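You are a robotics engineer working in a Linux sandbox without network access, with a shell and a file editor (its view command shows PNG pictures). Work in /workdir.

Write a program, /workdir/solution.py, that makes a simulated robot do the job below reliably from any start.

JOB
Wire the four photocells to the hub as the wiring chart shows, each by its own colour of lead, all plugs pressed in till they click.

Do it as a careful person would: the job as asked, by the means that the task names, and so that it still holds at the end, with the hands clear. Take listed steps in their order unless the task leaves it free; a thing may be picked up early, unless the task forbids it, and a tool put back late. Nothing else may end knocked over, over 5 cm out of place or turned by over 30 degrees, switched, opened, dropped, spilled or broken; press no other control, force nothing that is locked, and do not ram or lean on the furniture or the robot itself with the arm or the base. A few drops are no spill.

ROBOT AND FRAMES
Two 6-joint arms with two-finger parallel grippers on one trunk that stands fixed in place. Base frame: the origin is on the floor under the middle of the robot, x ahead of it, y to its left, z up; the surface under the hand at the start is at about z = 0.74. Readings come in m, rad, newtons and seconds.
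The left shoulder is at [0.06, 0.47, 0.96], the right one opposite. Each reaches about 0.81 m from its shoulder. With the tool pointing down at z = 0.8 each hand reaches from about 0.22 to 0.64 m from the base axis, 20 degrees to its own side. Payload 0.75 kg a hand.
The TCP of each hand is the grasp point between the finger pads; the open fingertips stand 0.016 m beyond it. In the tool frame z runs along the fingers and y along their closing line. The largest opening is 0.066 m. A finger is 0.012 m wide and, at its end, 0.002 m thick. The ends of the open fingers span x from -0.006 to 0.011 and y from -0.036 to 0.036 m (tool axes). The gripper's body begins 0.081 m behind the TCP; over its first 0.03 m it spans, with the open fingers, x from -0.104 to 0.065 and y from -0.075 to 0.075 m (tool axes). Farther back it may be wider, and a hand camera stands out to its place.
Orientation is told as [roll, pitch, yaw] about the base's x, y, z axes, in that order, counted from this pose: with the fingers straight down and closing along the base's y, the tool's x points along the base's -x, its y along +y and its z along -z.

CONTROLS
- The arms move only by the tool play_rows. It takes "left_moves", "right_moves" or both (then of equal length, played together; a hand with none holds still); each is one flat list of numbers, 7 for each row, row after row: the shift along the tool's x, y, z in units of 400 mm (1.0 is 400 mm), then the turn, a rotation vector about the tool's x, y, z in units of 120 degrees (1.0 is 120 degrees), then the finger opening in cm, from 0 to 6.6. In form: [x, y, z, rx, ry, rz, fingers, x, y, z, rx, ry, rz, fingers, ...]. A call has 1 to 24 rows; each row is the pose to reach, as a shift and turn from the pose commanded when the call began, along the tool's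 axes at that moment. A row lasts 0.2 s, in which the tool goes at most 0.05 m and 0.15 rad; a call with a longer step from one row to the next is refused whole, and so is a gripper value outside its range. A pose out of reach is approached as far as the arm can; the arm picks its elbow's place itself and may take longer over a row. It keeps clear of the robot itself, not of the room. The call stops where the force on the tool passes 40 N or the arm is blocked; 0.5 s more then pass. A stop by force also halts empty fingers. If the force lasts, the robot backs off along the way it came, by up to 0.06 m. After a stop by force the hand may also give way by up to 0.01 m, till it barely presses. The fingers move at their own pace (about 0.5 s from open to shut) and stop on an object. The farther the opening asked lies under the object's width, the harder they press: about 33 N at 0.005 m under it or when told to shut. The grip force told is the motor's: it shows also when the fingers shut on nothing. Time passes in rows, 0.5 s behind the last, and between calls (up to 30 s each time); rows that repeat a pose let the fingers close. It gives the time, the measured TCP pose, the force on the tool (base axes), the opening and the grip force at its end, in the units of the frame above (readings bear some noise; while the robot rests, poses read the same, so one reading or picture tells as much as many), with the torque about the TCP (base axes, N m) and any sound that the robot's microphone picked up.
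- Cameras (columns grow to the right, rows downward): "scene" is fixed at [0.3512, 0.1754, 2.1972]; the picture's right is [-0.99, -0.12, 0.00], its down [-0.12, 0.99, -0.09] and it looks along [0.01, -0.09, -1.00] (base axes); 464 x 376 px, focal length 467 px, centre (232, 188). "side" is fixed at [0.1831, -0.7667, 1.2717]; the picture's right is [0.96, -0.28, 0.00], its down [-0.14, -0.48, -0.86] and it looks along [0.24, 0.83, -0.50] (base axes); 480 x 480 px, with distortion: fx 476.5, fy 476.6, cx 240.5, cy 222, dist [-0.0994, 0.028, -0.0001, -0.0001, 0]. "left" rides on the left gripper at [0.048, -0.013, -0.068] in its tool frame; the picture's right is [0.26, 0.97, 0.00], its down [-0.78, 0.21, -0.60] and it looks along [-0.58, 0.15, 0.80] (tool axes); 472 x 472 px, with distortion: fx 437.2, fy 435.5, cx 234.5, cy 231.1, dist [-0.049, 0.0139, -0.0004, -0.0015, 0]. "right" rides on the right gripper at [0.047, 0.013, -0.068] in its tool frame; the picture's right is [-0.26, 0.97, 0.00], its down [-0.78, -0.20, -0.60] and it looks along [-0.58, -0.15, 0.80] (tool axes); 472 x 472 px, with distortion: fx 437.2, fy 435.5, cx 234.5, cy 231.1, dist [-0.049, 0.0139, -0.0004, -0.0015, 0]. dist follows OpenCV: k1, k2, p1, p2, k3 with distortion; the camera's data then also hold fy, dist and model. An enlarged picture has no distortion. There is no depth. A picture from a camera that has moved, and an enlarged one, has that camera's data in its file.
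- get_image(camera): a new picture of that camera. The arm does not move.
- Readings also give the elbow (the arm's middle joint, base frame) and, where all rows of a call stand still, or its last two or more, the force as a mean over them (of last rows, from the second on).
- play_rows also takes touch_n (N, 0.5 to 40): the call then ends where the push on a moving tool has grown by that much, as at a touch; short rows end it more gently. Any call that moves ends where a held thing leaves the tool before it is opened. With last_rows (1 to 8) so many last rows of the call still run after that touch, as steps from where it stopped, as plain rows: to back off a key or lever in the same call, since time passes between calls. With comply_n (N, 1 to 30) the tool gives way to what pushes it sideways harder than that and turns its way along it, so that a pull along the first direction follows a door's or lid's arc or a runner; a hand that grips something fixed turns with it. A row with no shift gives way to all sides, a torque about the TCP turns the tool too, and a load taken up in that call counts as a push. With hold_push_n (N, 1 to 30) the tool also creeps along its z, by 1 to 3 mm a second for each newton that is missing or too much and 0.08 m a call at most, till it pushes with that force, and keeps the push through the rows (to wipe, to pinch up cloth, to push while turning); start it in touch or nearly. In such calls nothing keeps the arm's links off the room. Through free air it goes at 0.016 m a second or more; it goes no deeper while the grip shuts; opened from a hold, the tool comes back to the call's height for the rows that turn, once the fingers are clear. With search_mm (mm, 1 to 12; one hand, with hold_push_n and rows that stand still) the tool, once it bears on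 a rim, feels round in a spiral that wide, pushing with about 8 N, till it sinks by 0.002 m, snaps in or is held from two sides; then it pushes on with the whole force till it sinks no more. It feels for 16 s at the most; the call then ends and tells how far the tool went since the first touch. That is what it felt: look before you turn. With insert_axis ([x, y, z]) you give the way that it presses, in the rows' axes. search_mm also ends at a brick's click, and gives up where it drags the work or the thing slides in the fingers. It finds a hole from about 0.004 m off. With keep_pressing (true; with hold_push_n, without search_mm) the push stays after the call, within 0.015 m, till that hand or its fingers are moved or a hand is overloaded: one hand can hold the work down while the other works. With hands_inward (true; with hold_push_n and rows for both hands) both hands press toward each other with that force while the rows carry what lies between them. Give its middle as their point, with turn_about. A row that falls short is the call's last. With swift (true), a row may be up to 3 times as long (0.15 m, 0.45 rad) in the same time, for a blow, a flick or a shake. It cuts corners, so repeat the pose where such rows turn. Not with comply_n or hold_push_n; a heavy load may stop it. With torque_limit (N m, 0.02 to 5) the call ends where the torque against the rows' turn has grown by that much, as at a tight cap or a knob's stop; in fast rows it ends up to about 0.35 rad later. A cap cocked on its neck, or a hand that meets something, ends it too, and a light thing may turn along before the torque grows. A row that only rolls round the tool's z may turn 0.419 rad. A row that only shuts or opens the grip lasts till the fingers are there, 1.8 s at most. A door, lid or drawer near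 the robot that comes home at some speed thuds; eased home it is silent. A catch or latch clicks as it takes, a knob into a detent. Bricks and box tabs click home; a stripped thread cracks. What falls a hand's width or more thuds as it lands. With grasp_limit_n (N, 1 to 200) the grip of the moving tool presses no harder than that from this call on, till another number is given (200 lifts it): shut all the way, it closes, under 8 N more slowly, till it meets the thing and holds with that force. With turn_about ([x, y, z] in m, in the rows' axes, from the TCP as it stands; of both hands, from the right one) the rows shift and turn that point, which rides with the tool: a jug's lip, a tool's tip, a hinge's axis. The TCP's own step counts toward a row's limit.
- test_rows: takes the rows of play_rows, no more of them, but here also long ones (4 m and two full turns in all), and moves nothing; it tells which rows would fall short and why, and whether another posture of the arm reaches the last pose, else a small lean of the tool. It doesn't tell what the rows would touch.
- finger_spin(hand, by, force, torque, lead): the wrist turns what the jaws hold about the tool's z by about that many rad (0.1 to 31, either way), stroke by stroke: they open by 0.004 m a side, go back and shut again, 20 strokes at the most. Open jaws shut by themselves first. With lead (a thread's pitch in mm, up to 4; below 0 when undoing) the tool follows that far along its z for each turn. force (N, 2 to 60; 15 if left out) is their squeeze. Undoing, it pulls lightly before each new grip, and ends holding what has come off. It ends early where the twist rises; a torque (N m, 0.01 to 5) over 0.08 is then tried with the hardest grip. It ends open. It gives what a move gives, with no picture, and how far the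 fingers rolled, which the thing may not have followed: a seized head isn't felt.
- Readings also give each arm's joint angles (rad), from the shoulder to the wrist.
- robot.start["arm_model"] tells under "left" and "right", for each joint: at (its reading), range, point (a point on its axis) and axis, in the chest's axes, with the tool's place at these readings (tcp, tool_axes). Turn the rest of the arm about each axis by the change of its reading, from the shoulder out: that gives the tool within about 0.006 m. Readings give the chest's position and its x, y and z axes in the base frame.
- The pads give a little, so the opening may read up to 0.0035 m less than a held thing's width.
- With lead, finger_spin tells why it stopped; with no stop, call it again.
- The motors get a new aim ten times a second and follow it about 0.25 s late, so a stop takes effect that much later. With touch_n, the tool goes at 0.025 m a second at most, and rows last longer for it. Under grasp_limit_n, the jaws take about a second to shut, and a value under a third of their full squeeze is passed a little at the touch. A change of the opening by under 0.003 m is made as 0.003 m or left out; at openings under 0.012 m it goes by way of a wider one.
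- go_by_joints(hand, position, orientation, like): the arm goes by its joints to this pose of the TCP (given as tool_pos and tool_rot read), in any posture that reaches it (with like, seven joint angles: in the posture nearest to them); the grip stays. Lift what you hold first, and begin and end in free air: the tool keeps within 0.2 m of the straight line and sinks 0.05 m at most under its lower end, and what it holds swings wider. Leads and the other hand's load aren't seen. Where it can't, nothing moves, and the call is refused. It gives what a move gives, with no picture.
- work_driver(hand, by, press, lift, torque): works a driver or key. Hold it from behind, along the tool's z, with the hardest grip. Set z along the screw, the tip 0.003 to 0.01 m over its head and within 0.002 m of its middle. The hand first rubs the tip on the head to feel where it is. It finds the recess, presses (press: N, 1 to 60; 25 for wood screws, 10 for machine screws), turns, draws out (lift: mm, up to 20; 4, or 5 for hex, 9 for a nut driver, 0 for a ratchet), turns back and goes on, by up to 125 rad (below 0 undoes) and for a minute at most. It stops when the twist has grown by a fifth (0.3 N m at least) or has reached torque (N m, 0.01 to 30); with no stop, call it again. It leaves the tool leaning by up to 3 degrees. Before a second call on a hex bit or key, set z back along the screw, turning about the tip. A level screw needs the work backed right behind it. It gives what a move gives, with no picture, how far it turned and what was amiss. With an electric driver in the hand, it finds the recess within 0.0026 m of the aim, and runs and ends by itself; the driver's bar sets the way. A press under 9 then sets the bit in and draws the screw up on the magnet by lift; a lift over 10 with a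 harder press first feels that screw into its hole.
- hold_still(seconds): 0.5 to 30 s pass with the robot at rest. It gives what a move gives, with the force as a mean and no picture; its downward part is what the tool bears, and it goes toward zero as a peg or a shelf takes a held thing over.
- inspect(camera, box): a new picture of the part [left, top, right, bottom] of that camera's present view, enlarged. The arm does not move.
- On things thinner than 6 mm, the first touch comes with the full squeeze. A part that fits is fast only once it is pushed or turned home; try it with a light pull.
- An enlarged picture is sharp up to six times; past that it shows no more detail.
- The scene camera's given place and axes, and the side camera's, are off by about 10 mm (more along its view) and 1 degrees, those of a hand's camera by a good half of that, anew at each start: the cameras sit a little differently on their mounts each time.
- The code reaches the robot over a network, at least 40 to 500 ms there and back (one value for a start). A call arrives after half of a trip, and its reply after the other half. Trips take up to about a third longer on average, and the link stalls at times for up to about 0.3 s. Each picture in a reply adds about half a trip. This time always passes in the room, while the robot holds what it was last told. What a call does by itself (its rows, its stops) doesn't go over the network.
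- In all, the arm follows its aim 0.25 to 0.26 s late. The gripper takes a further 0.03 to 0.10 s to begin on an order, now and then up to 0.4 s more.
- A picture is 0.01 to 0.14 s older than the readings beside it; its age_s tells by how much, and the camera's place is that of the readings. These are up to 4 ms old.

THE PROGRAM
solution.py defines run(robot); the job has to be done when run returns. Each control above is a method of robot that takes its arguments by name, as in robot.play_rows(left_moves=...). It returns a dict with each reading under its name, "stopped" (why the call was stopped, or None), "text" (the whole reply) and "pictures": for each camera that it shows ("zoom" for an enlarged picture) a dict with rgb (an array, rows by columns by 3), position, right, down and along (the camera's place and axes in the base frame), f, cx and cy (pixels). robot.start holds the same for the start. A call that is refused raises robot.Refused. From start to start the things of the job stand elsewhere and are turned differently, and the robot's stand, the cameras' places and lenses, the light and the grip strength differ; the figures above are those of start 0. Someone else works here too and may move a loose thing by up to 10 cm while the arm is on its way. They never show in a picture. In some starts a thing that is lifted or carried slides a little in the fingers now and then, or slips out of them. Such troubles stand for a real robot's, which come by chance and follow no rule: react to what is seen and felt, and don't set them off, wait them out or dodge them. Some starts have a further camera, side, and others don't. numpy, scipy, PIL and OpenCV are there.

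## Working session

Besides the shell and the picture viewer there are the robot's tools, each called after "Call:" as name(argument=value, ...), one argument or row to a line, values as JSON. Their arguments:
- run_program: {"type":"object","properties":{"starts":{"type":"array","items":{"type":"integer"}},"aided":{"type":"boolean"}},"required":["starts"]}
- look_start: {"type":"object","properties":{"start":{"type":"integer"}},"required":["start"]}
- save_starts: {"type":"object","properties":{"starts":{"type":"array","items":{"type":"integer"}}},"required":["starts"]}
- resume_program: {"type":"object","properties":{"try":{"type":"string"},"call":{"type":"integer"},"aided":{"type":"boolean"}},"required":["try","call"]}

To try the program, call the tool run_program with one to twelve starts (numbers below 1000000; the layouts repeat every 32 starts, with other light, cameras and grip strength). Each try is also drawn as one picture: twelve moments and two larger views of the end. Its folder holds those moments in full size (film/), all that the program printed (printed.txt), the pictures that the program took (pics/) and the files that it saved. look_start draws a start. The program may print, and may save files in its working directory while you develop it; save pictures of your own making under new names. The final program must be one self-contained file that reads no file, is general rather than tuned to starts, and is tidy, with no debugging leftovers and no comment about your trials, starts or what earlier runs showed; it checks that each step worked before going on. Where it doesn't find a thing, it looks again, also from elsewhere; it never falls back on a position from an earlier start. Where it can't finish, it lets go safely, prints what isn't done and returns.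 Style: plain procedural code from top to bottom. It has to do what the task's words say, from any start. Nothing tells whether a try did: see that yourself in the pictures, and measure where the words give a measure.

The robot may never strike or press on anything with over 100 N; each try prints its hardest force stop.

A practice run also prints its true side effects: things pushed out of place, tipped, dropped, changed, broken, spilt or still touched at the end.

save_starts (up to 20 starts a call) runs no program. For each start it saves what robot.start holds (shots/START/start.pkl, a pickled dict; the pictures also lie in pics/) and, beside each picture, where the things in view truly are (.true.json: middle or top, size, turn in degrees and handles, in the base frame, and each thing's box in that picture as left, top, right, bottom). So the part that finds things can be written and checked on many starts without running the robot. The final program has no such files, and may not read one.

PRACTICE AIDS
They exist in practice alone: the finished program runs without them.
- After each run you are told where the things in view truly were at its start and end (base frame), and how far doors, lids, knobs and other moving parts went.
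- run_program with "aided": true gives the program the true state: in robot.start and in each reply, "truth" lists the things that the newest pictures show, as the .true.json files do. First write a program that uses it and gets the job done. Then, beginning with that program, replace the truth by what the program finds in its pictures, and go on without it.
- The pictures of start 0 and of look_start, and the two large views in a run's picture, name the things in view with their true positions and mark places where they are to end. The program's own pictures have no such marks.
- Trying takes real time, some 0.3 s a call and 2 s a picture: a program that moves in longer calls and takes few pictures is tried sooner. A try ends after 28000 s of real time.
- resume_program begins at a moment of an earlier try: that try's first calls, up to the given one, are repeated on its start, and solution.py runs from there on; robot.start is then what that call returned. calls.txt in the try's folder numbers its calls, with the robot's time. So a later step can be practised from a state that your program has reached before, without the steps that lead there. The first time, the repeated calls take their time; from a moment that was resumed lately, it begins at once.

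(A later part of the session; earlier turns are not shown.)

Call:
run_program(
  starts=[1092,1099,1116,1107,1108,1103,1094,1097,1098,1105,1114,1117],
)

```text
start 1092: the program ran to its end; ended at 1630 s after 991 calls; force stops 0; side effects: none; picture: runs/078_start1092/film.png
truly, at the start (base frame, m): yellow lead middle [0.336, -0.387, 0.743]; yellow plug middle [0.213, -0.423, 0.746], turned -63.0 degrees; yellow plug middle [0.235, -0.466, 0.746], turned -63.0 degrees; green lead middle [0.354, 0.246, 0.743]; green plug middle [0.229, 0.271, 0.746], turned -90.0 degrees; green plug middle [0.228, 0.223, 0.746], turned -90.0 degrees; blue lead middle [0.45, 0.432, 0.743]; blue plug middle [0.328, 0.396, 0.746], turned -63.0 degrees; blue plug middle [0.35, 0.354, 0.746], turned -63.0 degrees; red lead middle [0.406, -0.221, 0.743]; red plug middle [0.278, -0.212, 0.746], turned -83.0 degrees; red plug middle [0.284, -0.26, 0.746], turned -83.0 degrees; wiring chart middle [0.575, 0.061, 0.873], turned -90.0 degrees
truly, at the end (base frame, m): yellow lead middle [0.375, -0.009, 0.853]; yellow plug middle [0.3, -0.077, 0.802], turned 33.0 degrees; yellow plug middle [0.412, 0.09, 0.839], turned 114.0 degrees; green lead middle [0.359, 0.077, 0.843]; green plug middle [0.412, 0.017, 0.837], turned 145.0 degrees; green plug middle [0.3, 0.074, 0.802], turned 112.0 degrees; blue lead middle [0.356, -0.118, 0.825]; blue plug middle [0.412, -0.057, 0.837], turned 34.0 degrees; blue plug middle [0.3, -0.114, 0.802], turned -163.0 degrees; red lead middle [0.394, -0.03, 0.844]; red plug middle [0.412, -0.131, 0.837], turned -125.0 degrees; red plug middle [0.3, -0.001, 0.802], turned -168.0 degrees; long belt module middle [0.315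, -0.835, 0.747], turned -91.0 degrees; long belt module middle [0.135, -0.835, 0.747], turned -88.0 degrees
Trying again with the yellow lead: the yellow plug does not show between the fingers.
Trying again with the yellow lead: the yellow plug does not show between the fingers.
Trying again with the green lead: the cord was looped round the right hand.
All four photocells are wired; each plug clicked home.

start 1099: the program ran to its end; ended at 831 s after 539 calls; force stops 0; side effects: none; picture: runs/078_start1099/film.png
truly, at the start (base frame, m): yellow lead middle [0.401, -0.28, 0.744]; yellow plug middle [0.277, -0.324, 0.746], turned -60.0 degrees; yellow plug middle [0.308, -0.36, 0.746], turned -63.0 degrees; green lead middle [0.449, 0.364, 0.743]; green plug middle [0.324, 0.336, 0.746], turned -67.0 degrees; green plug middle [0.343, 0.292, 0.746], turned -67.0 degrees; blue lead middle [0.451, 0.473, 0.743]; blue plug middle [0.324, 0.478, 0.746], turned -82.0 degrees; blue plug middle [0.33, 0.431, 0.746], turned -82.0 degrees; red lead middle [0.398, -0.221, 0.745]; red plug middle [0.294, -0.163, 0.746], turned -103.0 degrees; red plug middle [0.27, -0.19, 0.746], turned -109.0 degrees; wiring chart middle [0.65, 0.128, 0.873], turned -96.0 degrees
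truly, at the end (base frame, m): yellow lead middle [0.443, 0.022, 0.896]; yellow plug middle [0.462, 0.141, 0.838], turned -153.0 degrees; yellow plug middle [0.349, -0.027, 0.802], turned -83.0 degrees; green lead middle [0.372, 0.042, 0.832]; green plug middle [0.462, 0.067, 0.837], turned 78.0 degrees; green plug middle [0.35, 0.125, 0.801], turned 139.0 degrees; blue lead middle [0.4, -0.079, 0.821]; blue plug middle [0.462, -0.006, 0.838], turned 61.0 degrees; blue plug middle [0.35, -0.065, 0.801], turned 125.0 degrees; red lead middle [0.406, 0.037, 0.859]; red plug middle [0.462, -0.081, 0.837], turned -121.0 degrees; red plug middle [0.349, 0.049, 0.802], turned -42.0 degrees; short belt module middle [0.275, -0.77, 0.747], turned -91.0 degrees; long belt module middle [0.185, -0.785, 0.747], turned -88.0 degrees; long belt module middle [0.365, -0.785, 0.747], turned -91.0 degrees; long belt module middle [0.275, -0.885, 0.747], turned -93.0 degrees
All four photocells are wired; each plug clicked home.

start 1116: the program ran to its end; ended at 988 s after 562 calls; force stops 0; side effects: none; picture: runs/078_start1116/film.png
truly, at the start (base frame, m): yellow lead middle [0.443, -0.427, 0.743]; yellow plug middle [0.315, -0.429, 0.746], turned -78.0 degrees; yellow plug middle [0.324, -0.476, 0.746], turned -78.0 degrees; green lead middle [0.387, 0.244, 0.743]; green plug middle [0.262, 0.274, 0.746], turned -93.0 degrees; green plug middle [0.26, 0.226, 0.746], turned -93.0 degrees; blue lead middle [0.349, 0.346, 0.743]; blue plug middle [0.24, 0.413, 0.746], turned -111.0 degrees; blue plug middle [0.223, 0.368, 0.746], turned -111.0 degrees; red lead middle [0.335, -0.195, 0.743]; red plug middle [0.204, -0.194, 0.746], turned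 -54.0 degrees; red plug middle [0.232, -0.233, 0.746], turned -54.0 degrees; wiring chart middle [0.642, 0.073, 0.873], turned -87.0 degrees
truly, at the end (base frame, m): yellow lead middle [0.348, 0.04, 0.873]; yellow plug middle [0.35, -0.076, 0.802], turned 50.0 degrees; yellow plug middle [0.462, 0.091, 0.838], turned 66.0 degrees; green lead middle [0.367, -0.006, 0.837]; green plug middle [0.462, 0.017, 0.837], turned 85.0 degrees; green plug middle [0.35, 0.075, 0.802], turned 126.0 degrees; blue lead middle [0.396, -0.13, 0.826]; blue plug middle [0.351, -0.115, 0.802], turned -124.0 degrees; blue plug middle [0.462, -0.057, 0.838], turned -88.0 degrees; red lead middle [0.386, -0.063, 0.844]; red plug middle [0.35, -0.001, 0.801], turned 94.0 degrees; red plug middle [0.462, -0.131, 0.837], turned 142.0 degrees; long belt module middle [0.365, -0.835, 0.747], turned -91.0 degrees
All four photocells are wired; each plug clicked home.

start 1107: the program ran to its end; ended at 1206 s after 634 calls; force stops 0; side effects: none; picture: runs/078_start1107/film.png
truly, at the start (base frame, m): yellow lead middle [0.317, -0.3, 0.744]; yellow plug middle [0.189, -0.305, 0.746], turned -83.0 degrees; yellow plug middle [0.198, -0.346, 0.746], turned -78.0 degrees; green lead middle [0.307, 0.277, 0.743]; green plug middle [0.214, 0.247, 0.746], turned -95.0 degrees; green plug middle [0.21, 0.199, 0.746], turned -95.0 degrees; blue lead middle [0.35, 0.53, 0.743]; blue plug middle [0.222, 0.526, 0.746], turned -77.0 degrees; blue plug middle [0.232, 0.48, 0.746], turned -77.0 degrees; red lead middle [0.392, -0.254, 0.744]; red plug middle [0.298, -0.166, 0.746], turned -122.0 degrees; red plug middle [0.275, -0.208, 0.746], turned -122.0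 degrees; wiring chart middle [0.597, 0.048, 0.873], turned -87.0 degrees
truly, at the end (base frame, m): yellow lead middle [0.395, 0.057, 0.856]; yellow plug middle [0.412, 0.19, 0.838], turned -134.0 degrees; yellow plug middle [0.3, 0.023, 0.802], turned -156.0 degrees; green lead middle [0.346, 0.088, 0.854]; green plug middle [0.3, 0.174, 0.802], turned 61.0 degrees; green plug middle [0.412, 0.117, 0.837], turned -117.0 degrees; blue lead middle [0.371, -0.032, 0.833]; blue plug middle [0.3, -0.015, 0.802], turned -39.0 degrees; blue plug middle [0.412, 0.043, 0.837], turned -74.0 degrees; red lead middle [0.374, 0.061, 0.859]; red plug middle [0.3, 0.099, 0.801], turned 67.0 degrees; red plug middle [0.412, -0.031, 0.837], turned 177.0 degrees; short belt module middle [0.225, -0.72, 0.747], turned -91.0 degrees; long belt module middle [0.315, -0.735, 0.747], turned -91.0 degrees; short belt module middle [0.397, -0.835, 0.747], turned -87.0 degrees
All four photocells are wired; each plug clicked home.

start 1108: the program ran to its end; ended at 885 s after 553 calls; force stops 0; side effects: none; picture: runs/078_start1108/film.png
truly, at the start (base frame, m): yellow lead middle [0.375, -0.327, 0.743]; yellow plug middle [0.249, -0.353, 0.746], turned -67.0 degrees; yellow plug middle [0.268, -0.397, 0.746], turned -67.0 degrees; green lead middle [0.454, 0.302, 0.743]; green plug middle [0.333, 0.346, 0.746], turned -99.0 degrees; green plug middle [0.326, 0.298, 0.746], turned -99.0 degrees; blue lead middle [0.455, 0.517, 0.743]; blue plug middle [0.329, 0.496, 0.746], turned -70.0 degrees; blue plug middle [0.345, 0.451, 0.746], turned -70.0 degrees; red lead middle [0.332, -0.153, 0.743]; wiring chart middle [0.645, 0.061, 0.873], turned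 -89.0 degrees
truly, at the end (base frame, m): yellow lead middle [0.439, 0.012, 0.894]; yellow plug middle [0.462, 0.141, 0.837], turned -154.0 degrees; yellow plug middle [0.349, -0.026, 0.803], turned -171.0 degrees; green lead middle [0.375, 0.042, 0.833]; green plug middle [0.462, 0.067, 0.837], turned 80.0 degrees; green plug middle [0.35, 0.125, 0.801], turned 138.0 degrees; blue lead middle [0.406, -0.08, 0.821]; blue plug middle [0.35, -0.065, 0.801], turned -118.0 degrees; blue plug middle [0.462, -0.007, 0.838], turned -74.0 degrees; red lead middle [0.412, 0.042, 0.871]; red plug middle [0.462, -0.08, 0.838], turned -131.0 degrees; red plug middle [0.35, 0.049, 0.802], turned -47.0 degrees; short belt module middle [0.275, -0.77, 0.747], turned -91.0 degrees; long belt module middle [0.365, -0.785, 0.747], turned -91.0 degrees; long belt module middle [0.275, -0.885, 0.747], turned -93.0 degrees; short belt module middle [0.365, -0.885, 0.747], turned -93.0 degrees
All four photocells are wired; each plug clicked home.

start 1103: the program ran to its end; ended at 986 s after 585 calls; force stops 0; side effects: none; picture: runs/078_start1103/film.png
truly, at the start (base frame, m): yellow lead middle [0.441, -0.35, 0.743]; yellow plug middle [0.352, -0.258, 0.746], turned -125.0 degrees; yellow plug middle [0.325, -0.297, 0.746], turned -125.0 degrees; green lead middle [0.369, 0.368, 0.743]; green plug middle [0.241, 0.37, 0.746], turned -80.0 degrees; green plug middle [0.249, 0.323, 0.746], turned -80.0 degrees; blue lead middle [0.471, 0.435, 0.743]; blue plug middle [0.347, 0.469, 0.746], turned -94.0 degrees; blue plug middle [0.343, 0.421, 0.746], turned -94.0 degrees; red lead middle [0.429, -0.059, 0.743]; red plug middle [0.299, -0.07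, 0.746], turned -64.0 degrees; red plug middle [0.32, -0.113, 0.746], turned -64.0 degrees; wiring chart middle [0.641, 0.047, 0.873], turned -90.0 degrees
truly, at the end (base frame, m): yellow lead middle [0.349, 0.191, 0.868]; yellow plug middle [0.349, 0.074, 0.802], turned 56.0 degrees; yellow plug middle [0.462, 0.241, 0.838], turned 81.0 degrees; green lead middle [0.42, 0.243, 0.852]; green plug middle [0.35, 0.225, 0.802], turned 15.0 degrees; green plug middle [0.462, 0.167, 0.837], turned -106.0 degrees; blue lead middle [0.398, 0.014, 0.83]; blue plug middle [0.35, 0.035, 0.802], turned -127.0 degrees; blue plug middle [0.462, 0.093, 0.837], turned -72.0 degrees; red lead middle [0.432, 0.128, 0.875]; red plug middle [0.462, 0.019, 0.837], turned -112.0 degrees; red plug middle [0.349, 0.15, 0.802], turned -112.0 degrees; short belt module middle [0.275, -0.67, 0.747], turned -91.0 degrees; long belt module middle [0.365, -0.685, 0.747], turned -91.0 degrees; long belt module middle [0.275, -0.785, 0.747], turned -93.0 degrees; short belt module middle [0.365, -0.785, 0.747], turned -93.0 degrees
All four photocells are wired; each plug clicked home.

start 1094: the program ran to its end; ended at 1340 s after 729 calls; force stops 0; side effects: none; picture: runs/078_start1094/film.png
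truly, at the start (base frame, m): yellow lead middle [0.372, -0.266, 0.743]; yellow plug middle [0.254, -0.317, 0.746], turned -56.0 degrees; yellow plug middle [0.281, -0.356, 0.746], turned -56.0 degrees; green lead middle [0.425, 0.288, 0.745]; green plug middle [0.294, 0.274, 0.746], turned -75.0 degrees; green plug middle [0.318, 0.224, 0.746], turned -75.0 degrees; blue lead middle [0.41, 0.321, 0.744]; blue plug middle [0.312, 0.406, 0.746], turned -121.0 degrees; blue plug middle [0.294, 0.366, 0.746], turned -123.0 degrees; red lead middle [0.396, -0.109, 0.761]; red plug middle [0.278, -0.14, 0.746], turned -67.0 degrees; red plug middle [0.297, -0.184, 0.746], turned -67.0 degrees; wiring chart middle [0.679, -0.053, 0.873], turned -91.0 degrees
truly, at the end (base frame, m): yellow lead middle [0.411, 0.06, 0.838]; yellow plug middle [0.4, -0.027, 0.801], turned 152.0 degrees; yellow plug middle [0.511, 0.141, 0.838], turned 66.0 degrees; green lead middle [0.466, 0.152, 0.859]; green plug middle [0.401, 0.125, 0.801], turned 135.0 degrees; green plug middle [0.512, 0.067, 0.837], turned -94.0 degrees; blue lead middle [0.473, -0.045, 0.828]; blue plug middle [0.4, -0.065, 0.801], turned -27.0 degrees; blue plug middle [0.512, -0.007, 0.837], turned 76.0 degrees; red lead middle [0.516, 0.003, 0.85]; red plug middle [0.401, 0.049, 0.802], turned 175.0 degrees; red plug middle [0.512, -0.081, 0.837], turned -72.0 degrees; short belt module middle [0.325, -0.77, 0.747], turned -91.0 degrees; long belt module middle [0.235, -0.785, 0.747], turned -88.0 degrees; long belt module middle [0.415, -0.785, 0.747], turned -91.0 degrees; short belt module middle [0.235, -0.885, 0.747], turned -88.0 degrees
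All four photocells are wired; each plug clicked home.

start 1097: the program ran to its end; ended at 908 s after 575 calls; force stops 0; side effects: none; picture: runs/078_start1097/film.png
truly, at the start (base frame, m): yellow lead middle [0.434, -0.446, 0.743]; yellow plug middle [0.332, -0.37, 0.746], turned -116.0 degrees; yellow plug middle [0.311, -0.413, 0.746], turned -116.0 degrees; green lead middle [0.491, 0.339, 0.743]; green plug middle [0.363, 0.332, 0.746], turned -76.0 degrees; green plug middle [0.375, 0.285, 0.746], turned -76.0 degrees; blue lead middle [0.37, 0.353, 0.743]; blue plug middle [0.274, 0.364, 0.746], turned -125.0 degrees; blue plug middle [0.246, 0.325, 0.746], turned -125.0 degrees; red lead middle [0.433, -0.188, 0.743]; red plug middle [0.315, -0.241, 0.746], turned -52.0 degrees; red plug middle [0.345, -0.279, 0.746], turned -52.0 degrees; wiring chart middle [0.658, -0.03, 0.873], turned -93.0 degrees
truly, at the end (base frame, m): yellow lead middle [0.445, 0.012, 0.888]; yellow plug middle [0.462, 0.141, 0.837], turned -161.0 degrees; yellow plug middle [0.351, -0.028, 0.802], turned -171.0 degrees; green lead middle [0.37, 0.043, 0.832]; green plug middle [0.462, 0.067, 0.837], turned 74.0 degrees; green plug middle [0.35, 0.125, 0.801], turned 134.0 degrees; blue lead middle [0.441, -0.083, 0.834]; blue plug middle [0.462, -0.007, 0.838], turned 111.0 degrees; blue plug middle [0.35, -0.065, 0.801], turned 114.0 degrees; red lead middle [0.424, 0.038, 0.846]; red plug middle [0.462, -0.08, 0.838], turned -132.0 degrees; red plug middle [0.35, 0.049, 0.801], turned -21.0 degrees; short belt module middle [0.275, -0.77, 0.747], turned -91.0 degrees; long belt module middle [0.365, -0.785, 0.747], turned -91.0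 degrees
All four photocells are wired; each plug clicked home.

start 1098: the program ran to its end; ended at 963 s after 551 calls; force stops 0; side effects: none; picture: runs/078_start1098/film.png
truly, at the start (base frame, m): yellow lead middle [0.556, -0.361, 0.744]; yellow plug middle [0.436, -0.369, 0.746], turned -69.0 degrees; yellow plug middle [0.435, -0.418, 0.746], turned -74.0 degrees; green lead middle [0.515, 0.229, 0.743]; green plug middle [0.387, 0.221, 0.746], turned -76.0 degrees; green plug middle [0.399, 0.174, 0.746], turned -76.0 degrees; blue lead middle [0.52, 0.341, 0.743]; blue plug middle [0.393, 0.353, 0.746], turned -85.0 degrees; blue plug middle [0.397, 0.305, 0.746], turned -85.0 degrees; red lead middle [0.531, -0.303, 0.744]; red plug middle [0.41, -0.254, 0.746], turned -106.0 degrees; red plug middle [0.406, -0.304, 0.746], turned -101.0 degrees
truly, at the end (base frame, m): yellow lead middle [0.516, -0.092, 0.86]; yellow plug middle [0.562, 0.041, 0.837], turned -154.0 degrees; yellow plug middle [0.45, -0.127, 0.802], turned 83.0 degrees; green lead middle [0.464, -0.054, 0.835]; green plug middle [0.562, -0.033, 0.837], turned 135.0 degrees; green plug middle [0.45, 0.025, 0.801], turned 95.0 degrees; blue lead middle [0.508, -0.182, 0.83]; blue plug middle [0.449, -0.165, 0.803], turned -78.0 degrees; blue plug middle [0.562, -0.107, 0.838], turned -90.0 degrees; red lead middle [0.561, -0.1, 0.853]; red plug middle [0.562, -0.181, 0.837], turned -36.0 degrees; red plug middle [0.45, -0.051, 0.801], turned 44.0 degrees
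Trying again with the green lead: the green plug does not show between the fingers.
All four photocells are wired; each plug clicked home.

start 1105: the program ran to its end; ended at 915 s after 547 calls; force stops 0; side effects: none; picture: runs/078_start1105/film.png
truly, at the start (base frame, m): yellow lead middle [0.426, -0.234, 0.743]; yellow plug middle [0.3, -0.256, 0.746], turned -69.0 degrees; yellow plug middle [0.318, -0.301, 0.746], turned -69.0 degrees; green lead middle [0.538, 0.487, 0.743]; green plug middle [0.423, 0.43, 0.746], turned -53.0 degrees; green plug middle [0.452, 0.392, 0.746], turned -53.0 degrees; blue lead middle [0.404, 0.568, 0.743]; blue plug middle [0.286, 0.519, 0.746], turned -56.0 degrees; blue plug middle [0.312, 0.479, 0.746], turned -56.0 degrees; red lead middle [0.409, -0.113, 0.743]; red plug middle [0.282, -0.108, 0.746], turned -81.0 degrees; red plug middle [0.289, -0.156, 0.746], turned -81.0 degrees; wiring chart middle [0.677, 0.266, 0.873], turned -80.0 degrees
truly, at the end (base frame, m): yellow lead middle [0.398, 0.184, 0.873]; yellow plug middle [0.4, 0.073, 0.801], turned 81.0 degrees; yellow plug middle [0.512, 0.241, 0.838], turned 82.0 degrees; green lead middle [0.47, 0.189, 0.832]; green plug middle [0.512, 0.167, 0.837], turned -107.0 degrees; green plug middle [0.4, 0.225, 0.801], turned 137.0 degrees; blue lead middle [0.499, 0.052, 0.847]; blue plug middle [0.512, 0.093, 0.838], turned -72.0 degrees; blue plug middle [0.401, 0.035, 0.802], turned 80.0 degrees; red lead middle [0.443, 0.115, 0.822]; red plug middle [0.4, 0.149, 0.802], turned 136.0 degrees; red plug middle [0.512, 0.019, 0.837], turned 108.0 degrees; short belt module middle [0.325, -0.67, 0.747], turned -91.0 degrees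; long belt module middle [0.235, -0.685, 0.747], turned -88.0 degrees; long belt module middle [0.415, -0.685, 0.747], turned -91.0 degrees; long belt module middle [0.325, -0.785, 0.747], turned -93.0 degrees
All four photocells are wired; each plug clicked home.

start 1114: the program ran to its end; ended at 889 s after 556 calls; force stops 0; side effects: none; picture: runs/078_start1114/film.png
truly, at the start (base frame, m): yellow lead middle [0.52, -0.316, 0.743]; yellow plug middle [0.392, -0.316, 0.746], turned -79.0 degrees; yellow plug middle [0.402, -0.363, 0.746], turned -79.0 degrees; green lead middle [0.528, 0.308, 0.743]; green plug middle [0.42, 0.376, 0.746], turned -111.0 degrees; green plug middle [0.402, 0.331, 0.746], turned -111.0 degrees; blue lead middle [0.49, 0.468, 0.743]; blue plug middle [0.384, 0.539, 0.746], turned -113.0 degrees; blue plug middle [0.365, 0.495, 0.746], turned -113.0 degrees; red lead middle [0.455, -0.13, 0.743]; red plug middle [0.332, -0.171, 0.746], turned -57.0 degrees; red plug middle [0.359, -0.211, 0.746], turned -57.0 degrees; wiring chart middle [0.729, 0.031, 0.873], turned -89.0 degrees
truly, at the end (base frame, m): yellow lead middle [0.503, 0.066, 0.882]; yellow plug middle [0.512, 0.191, 0.837], turned -152.0 degrees; yellow plug middle [0.401, 0.023, 0.802], turned -123.0 degrees; green lead middle [0.481, 0.125, 0.828]; green plug middle [0.512, 0.117, 0.837], turned -100.0 degrees; green plug middle [0.4, 0.175, 0.802], turned -9.0 degrees; blue lead middle [0.444, -0.024, 0.822]; blue plug middle [0.4, -0.015, 0.801], turned -138.0 degrees; blue plug middle [0.512, 0.043, 0.837], turned -71.0 degrees; red lead middle [0.444, 0.068, 0.828]; red plug middle [0.512, -0.03, 0.838], turned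 -118.0 degrees; red plug middle [0.4, 0.099, 0.801], turned -23.0 degrees; short belt module middle [0.325, -0.72, 0.747], turned -91.0 degrees; long belt module middle [0.235, -0.735, 0.747], turned -88.0 degrees; long belt module middle [0.415, -0.735, 0.747], turned -91.0 degrees; short belt module middle [0.235, -0.835, 0.747], turned -88.0 degrees
All four photocells are wired; each plug clicked home.

start 1117: the program ran to its end; ended at 910 s after 539 calls; force stops 0; side effects: none; picture: runs/078_start1117/film.png
truly, at the start (base frame, m): yellow lead middle [0.356, -0.301, 0.743]; yellow plug middle [0.235, -0.258, 0.746], turned -99.0 degrees; yellow plug middle [0.228, -0.306, 0.746], turned -99.0 degrees; green lead middle [0.505, 0.462, 0.743]; green plug middle [0.378, 0.444, 0.746], turned -71.0 degrees; green plug middle [0.394, 0.398, 0.746], turned -71.0 degrees; blue lead middle [0.325, 0.605, 0.743]; blue plug middle [0.21, 0.549, 0.746], turned -54.0 degrees; blue plug middle [0.238, 0.511, 0.746], turned -54.0 degrees; red lead middle [0.462, -0.131, 0.743]; red plug middle [0.335, -0.126, 0.746], turned -81.0 degrees; red plug middle [0.342, -0.173, 0.746], turned -81.0 degrees; wiring chart middle [0.637, 0.173, 0.873], turned -85.0 degrees
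truly, at the end (base frame, m): yellow lead middle [0.451, 0.123, 0.891]; yellow plug middle [0.462, 0.241, 0.837], turned -141.0 degrees; yellow plug middle [0.351, 0.073, 0.802], turned -93.0 degrees; green lead middle [0.426, 0.165, 0.838]; green plug middle [0.462, 0.167, 0.837], turned -93.0 degrees; green plug middle [0.35, 0.224, 0.802], turned 17.0 degrees; blue lead middle [0.395, 0.013, 0.833]; blue plug middle [0.462, 0.093, 0.837], turned 79.0 degrees; blue plug middle [0.35, 0.035, 0.801], turned 109.0 degrees; red lead middle [0.398, 0.118, 0.825]; red plug middle [0.462, 0.019, 0.837], turned -78.0 degrees; red plug middle [0.35, 0.15, 0.802], turned -53.0 degrees; short belt module middle [0.275, -0.67, 0.747], turned -91.0 degrees; long belt module middle [0.185, -0.685, 0.747], turned -88.0 degrees; long belt module middle [0.365, -0.685, 0.747], turned -91.0 degrees; long belt module middle [0.275, -0.785, 0.747], turned -93.0 degrees
All four photocells are wired; each plug clicked home.
```

```bash
cd /workdir; md5sum solution.py; python - <<'EOF'
from PIL import Image, ImageDraw
import glob
rows=[]
for run in ('078_start1092','078_start1094'):
    rows+=[(run,f) for f in sorted(glob.glob(f'runs/{run}/film/*.png'))[2:]]
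W,H=300,240
M=Image.new('RGB',(W*5,H*4))
for k,(run,f) in enumerate(rows):
    im=Image.open(f).convert('RGB').resize((W,H)); ImageDraw.Draw(im).text((4,4),run[-4:]+' '+f.split('/')[-1],fill=(255,0,255)); M.paste(im,(k%5*W,k//5*H))
M.save('tmp/a.png')
EOF
for r in 078_start1094 078_start1107; do awk '$4=="inspect"{printf "%d ", $2}' runs/$r/calls.txt; echo; done
```

```text
85493f669fc8db7de23ced4482f58cc1  solution.py
9 73 91 92 92 93 115 116 116 207 216 281 298 347 347 348 348 355 356 356 448 457 515 532 566 582 633 667 717 768 821 821 822 822 827 827 828 952 961 1023 1040 1085 1086 1086 1087 1089 1089 1090 1145 1152 1215 1279 1296 1339 
10 72 81 81 81 82 105 105 105 173 179 253 269 323 324 324 324 332 332 332 401 407 473 491 542 543 543 543 548 548 549 798 806 890 907 951 952 952 953 954 955 955 1059 1068 1141 1162 1206 
```

View /workdir/tmp/a.png

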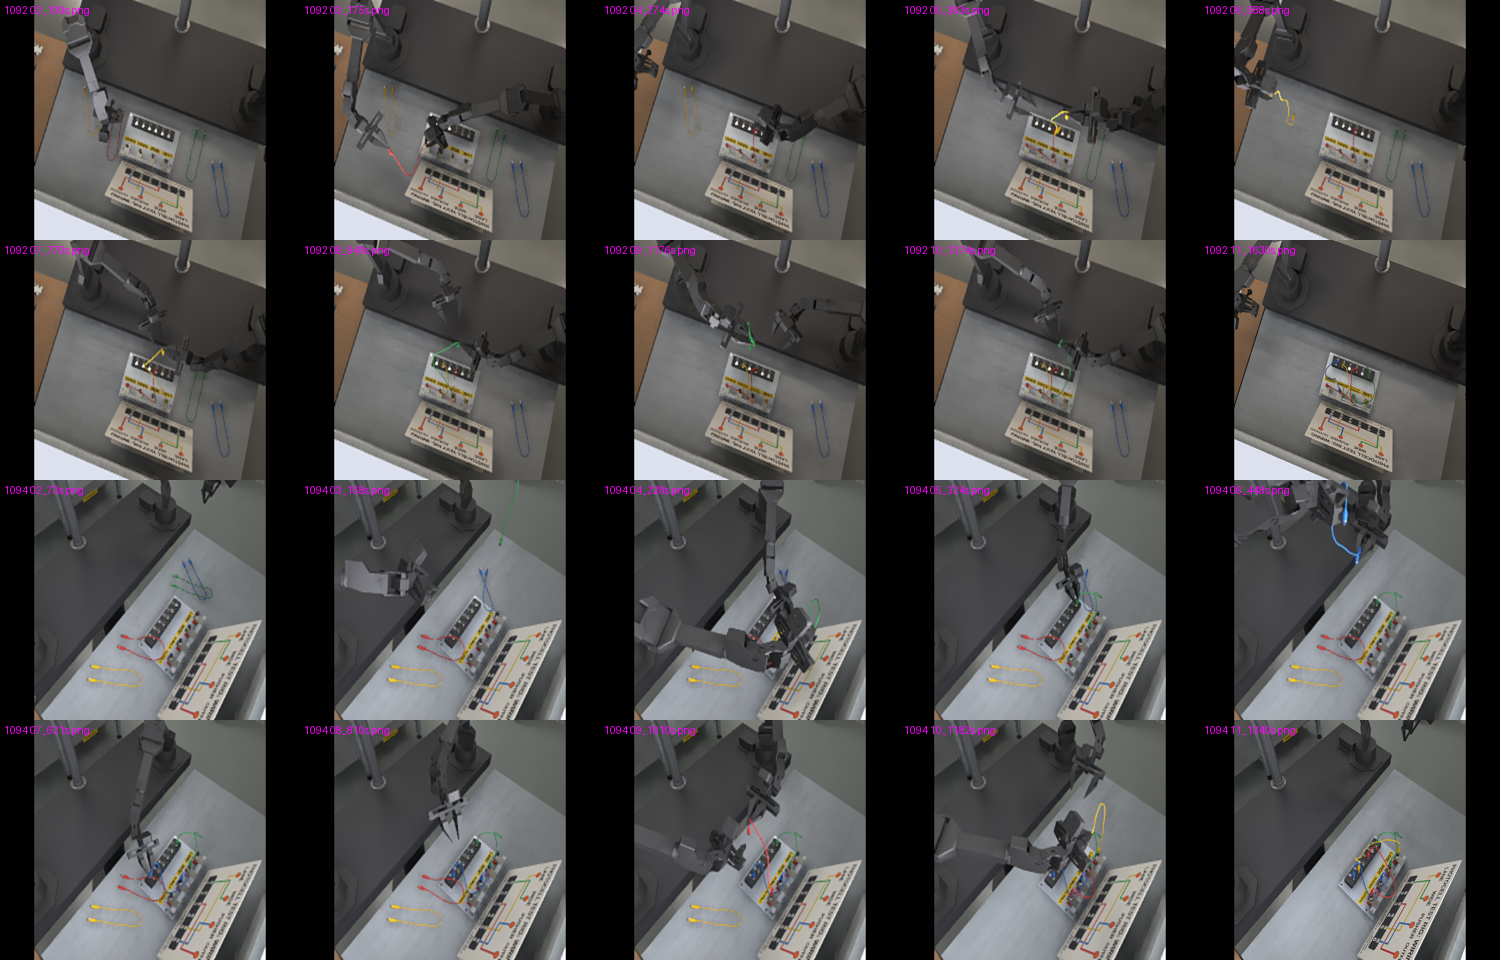

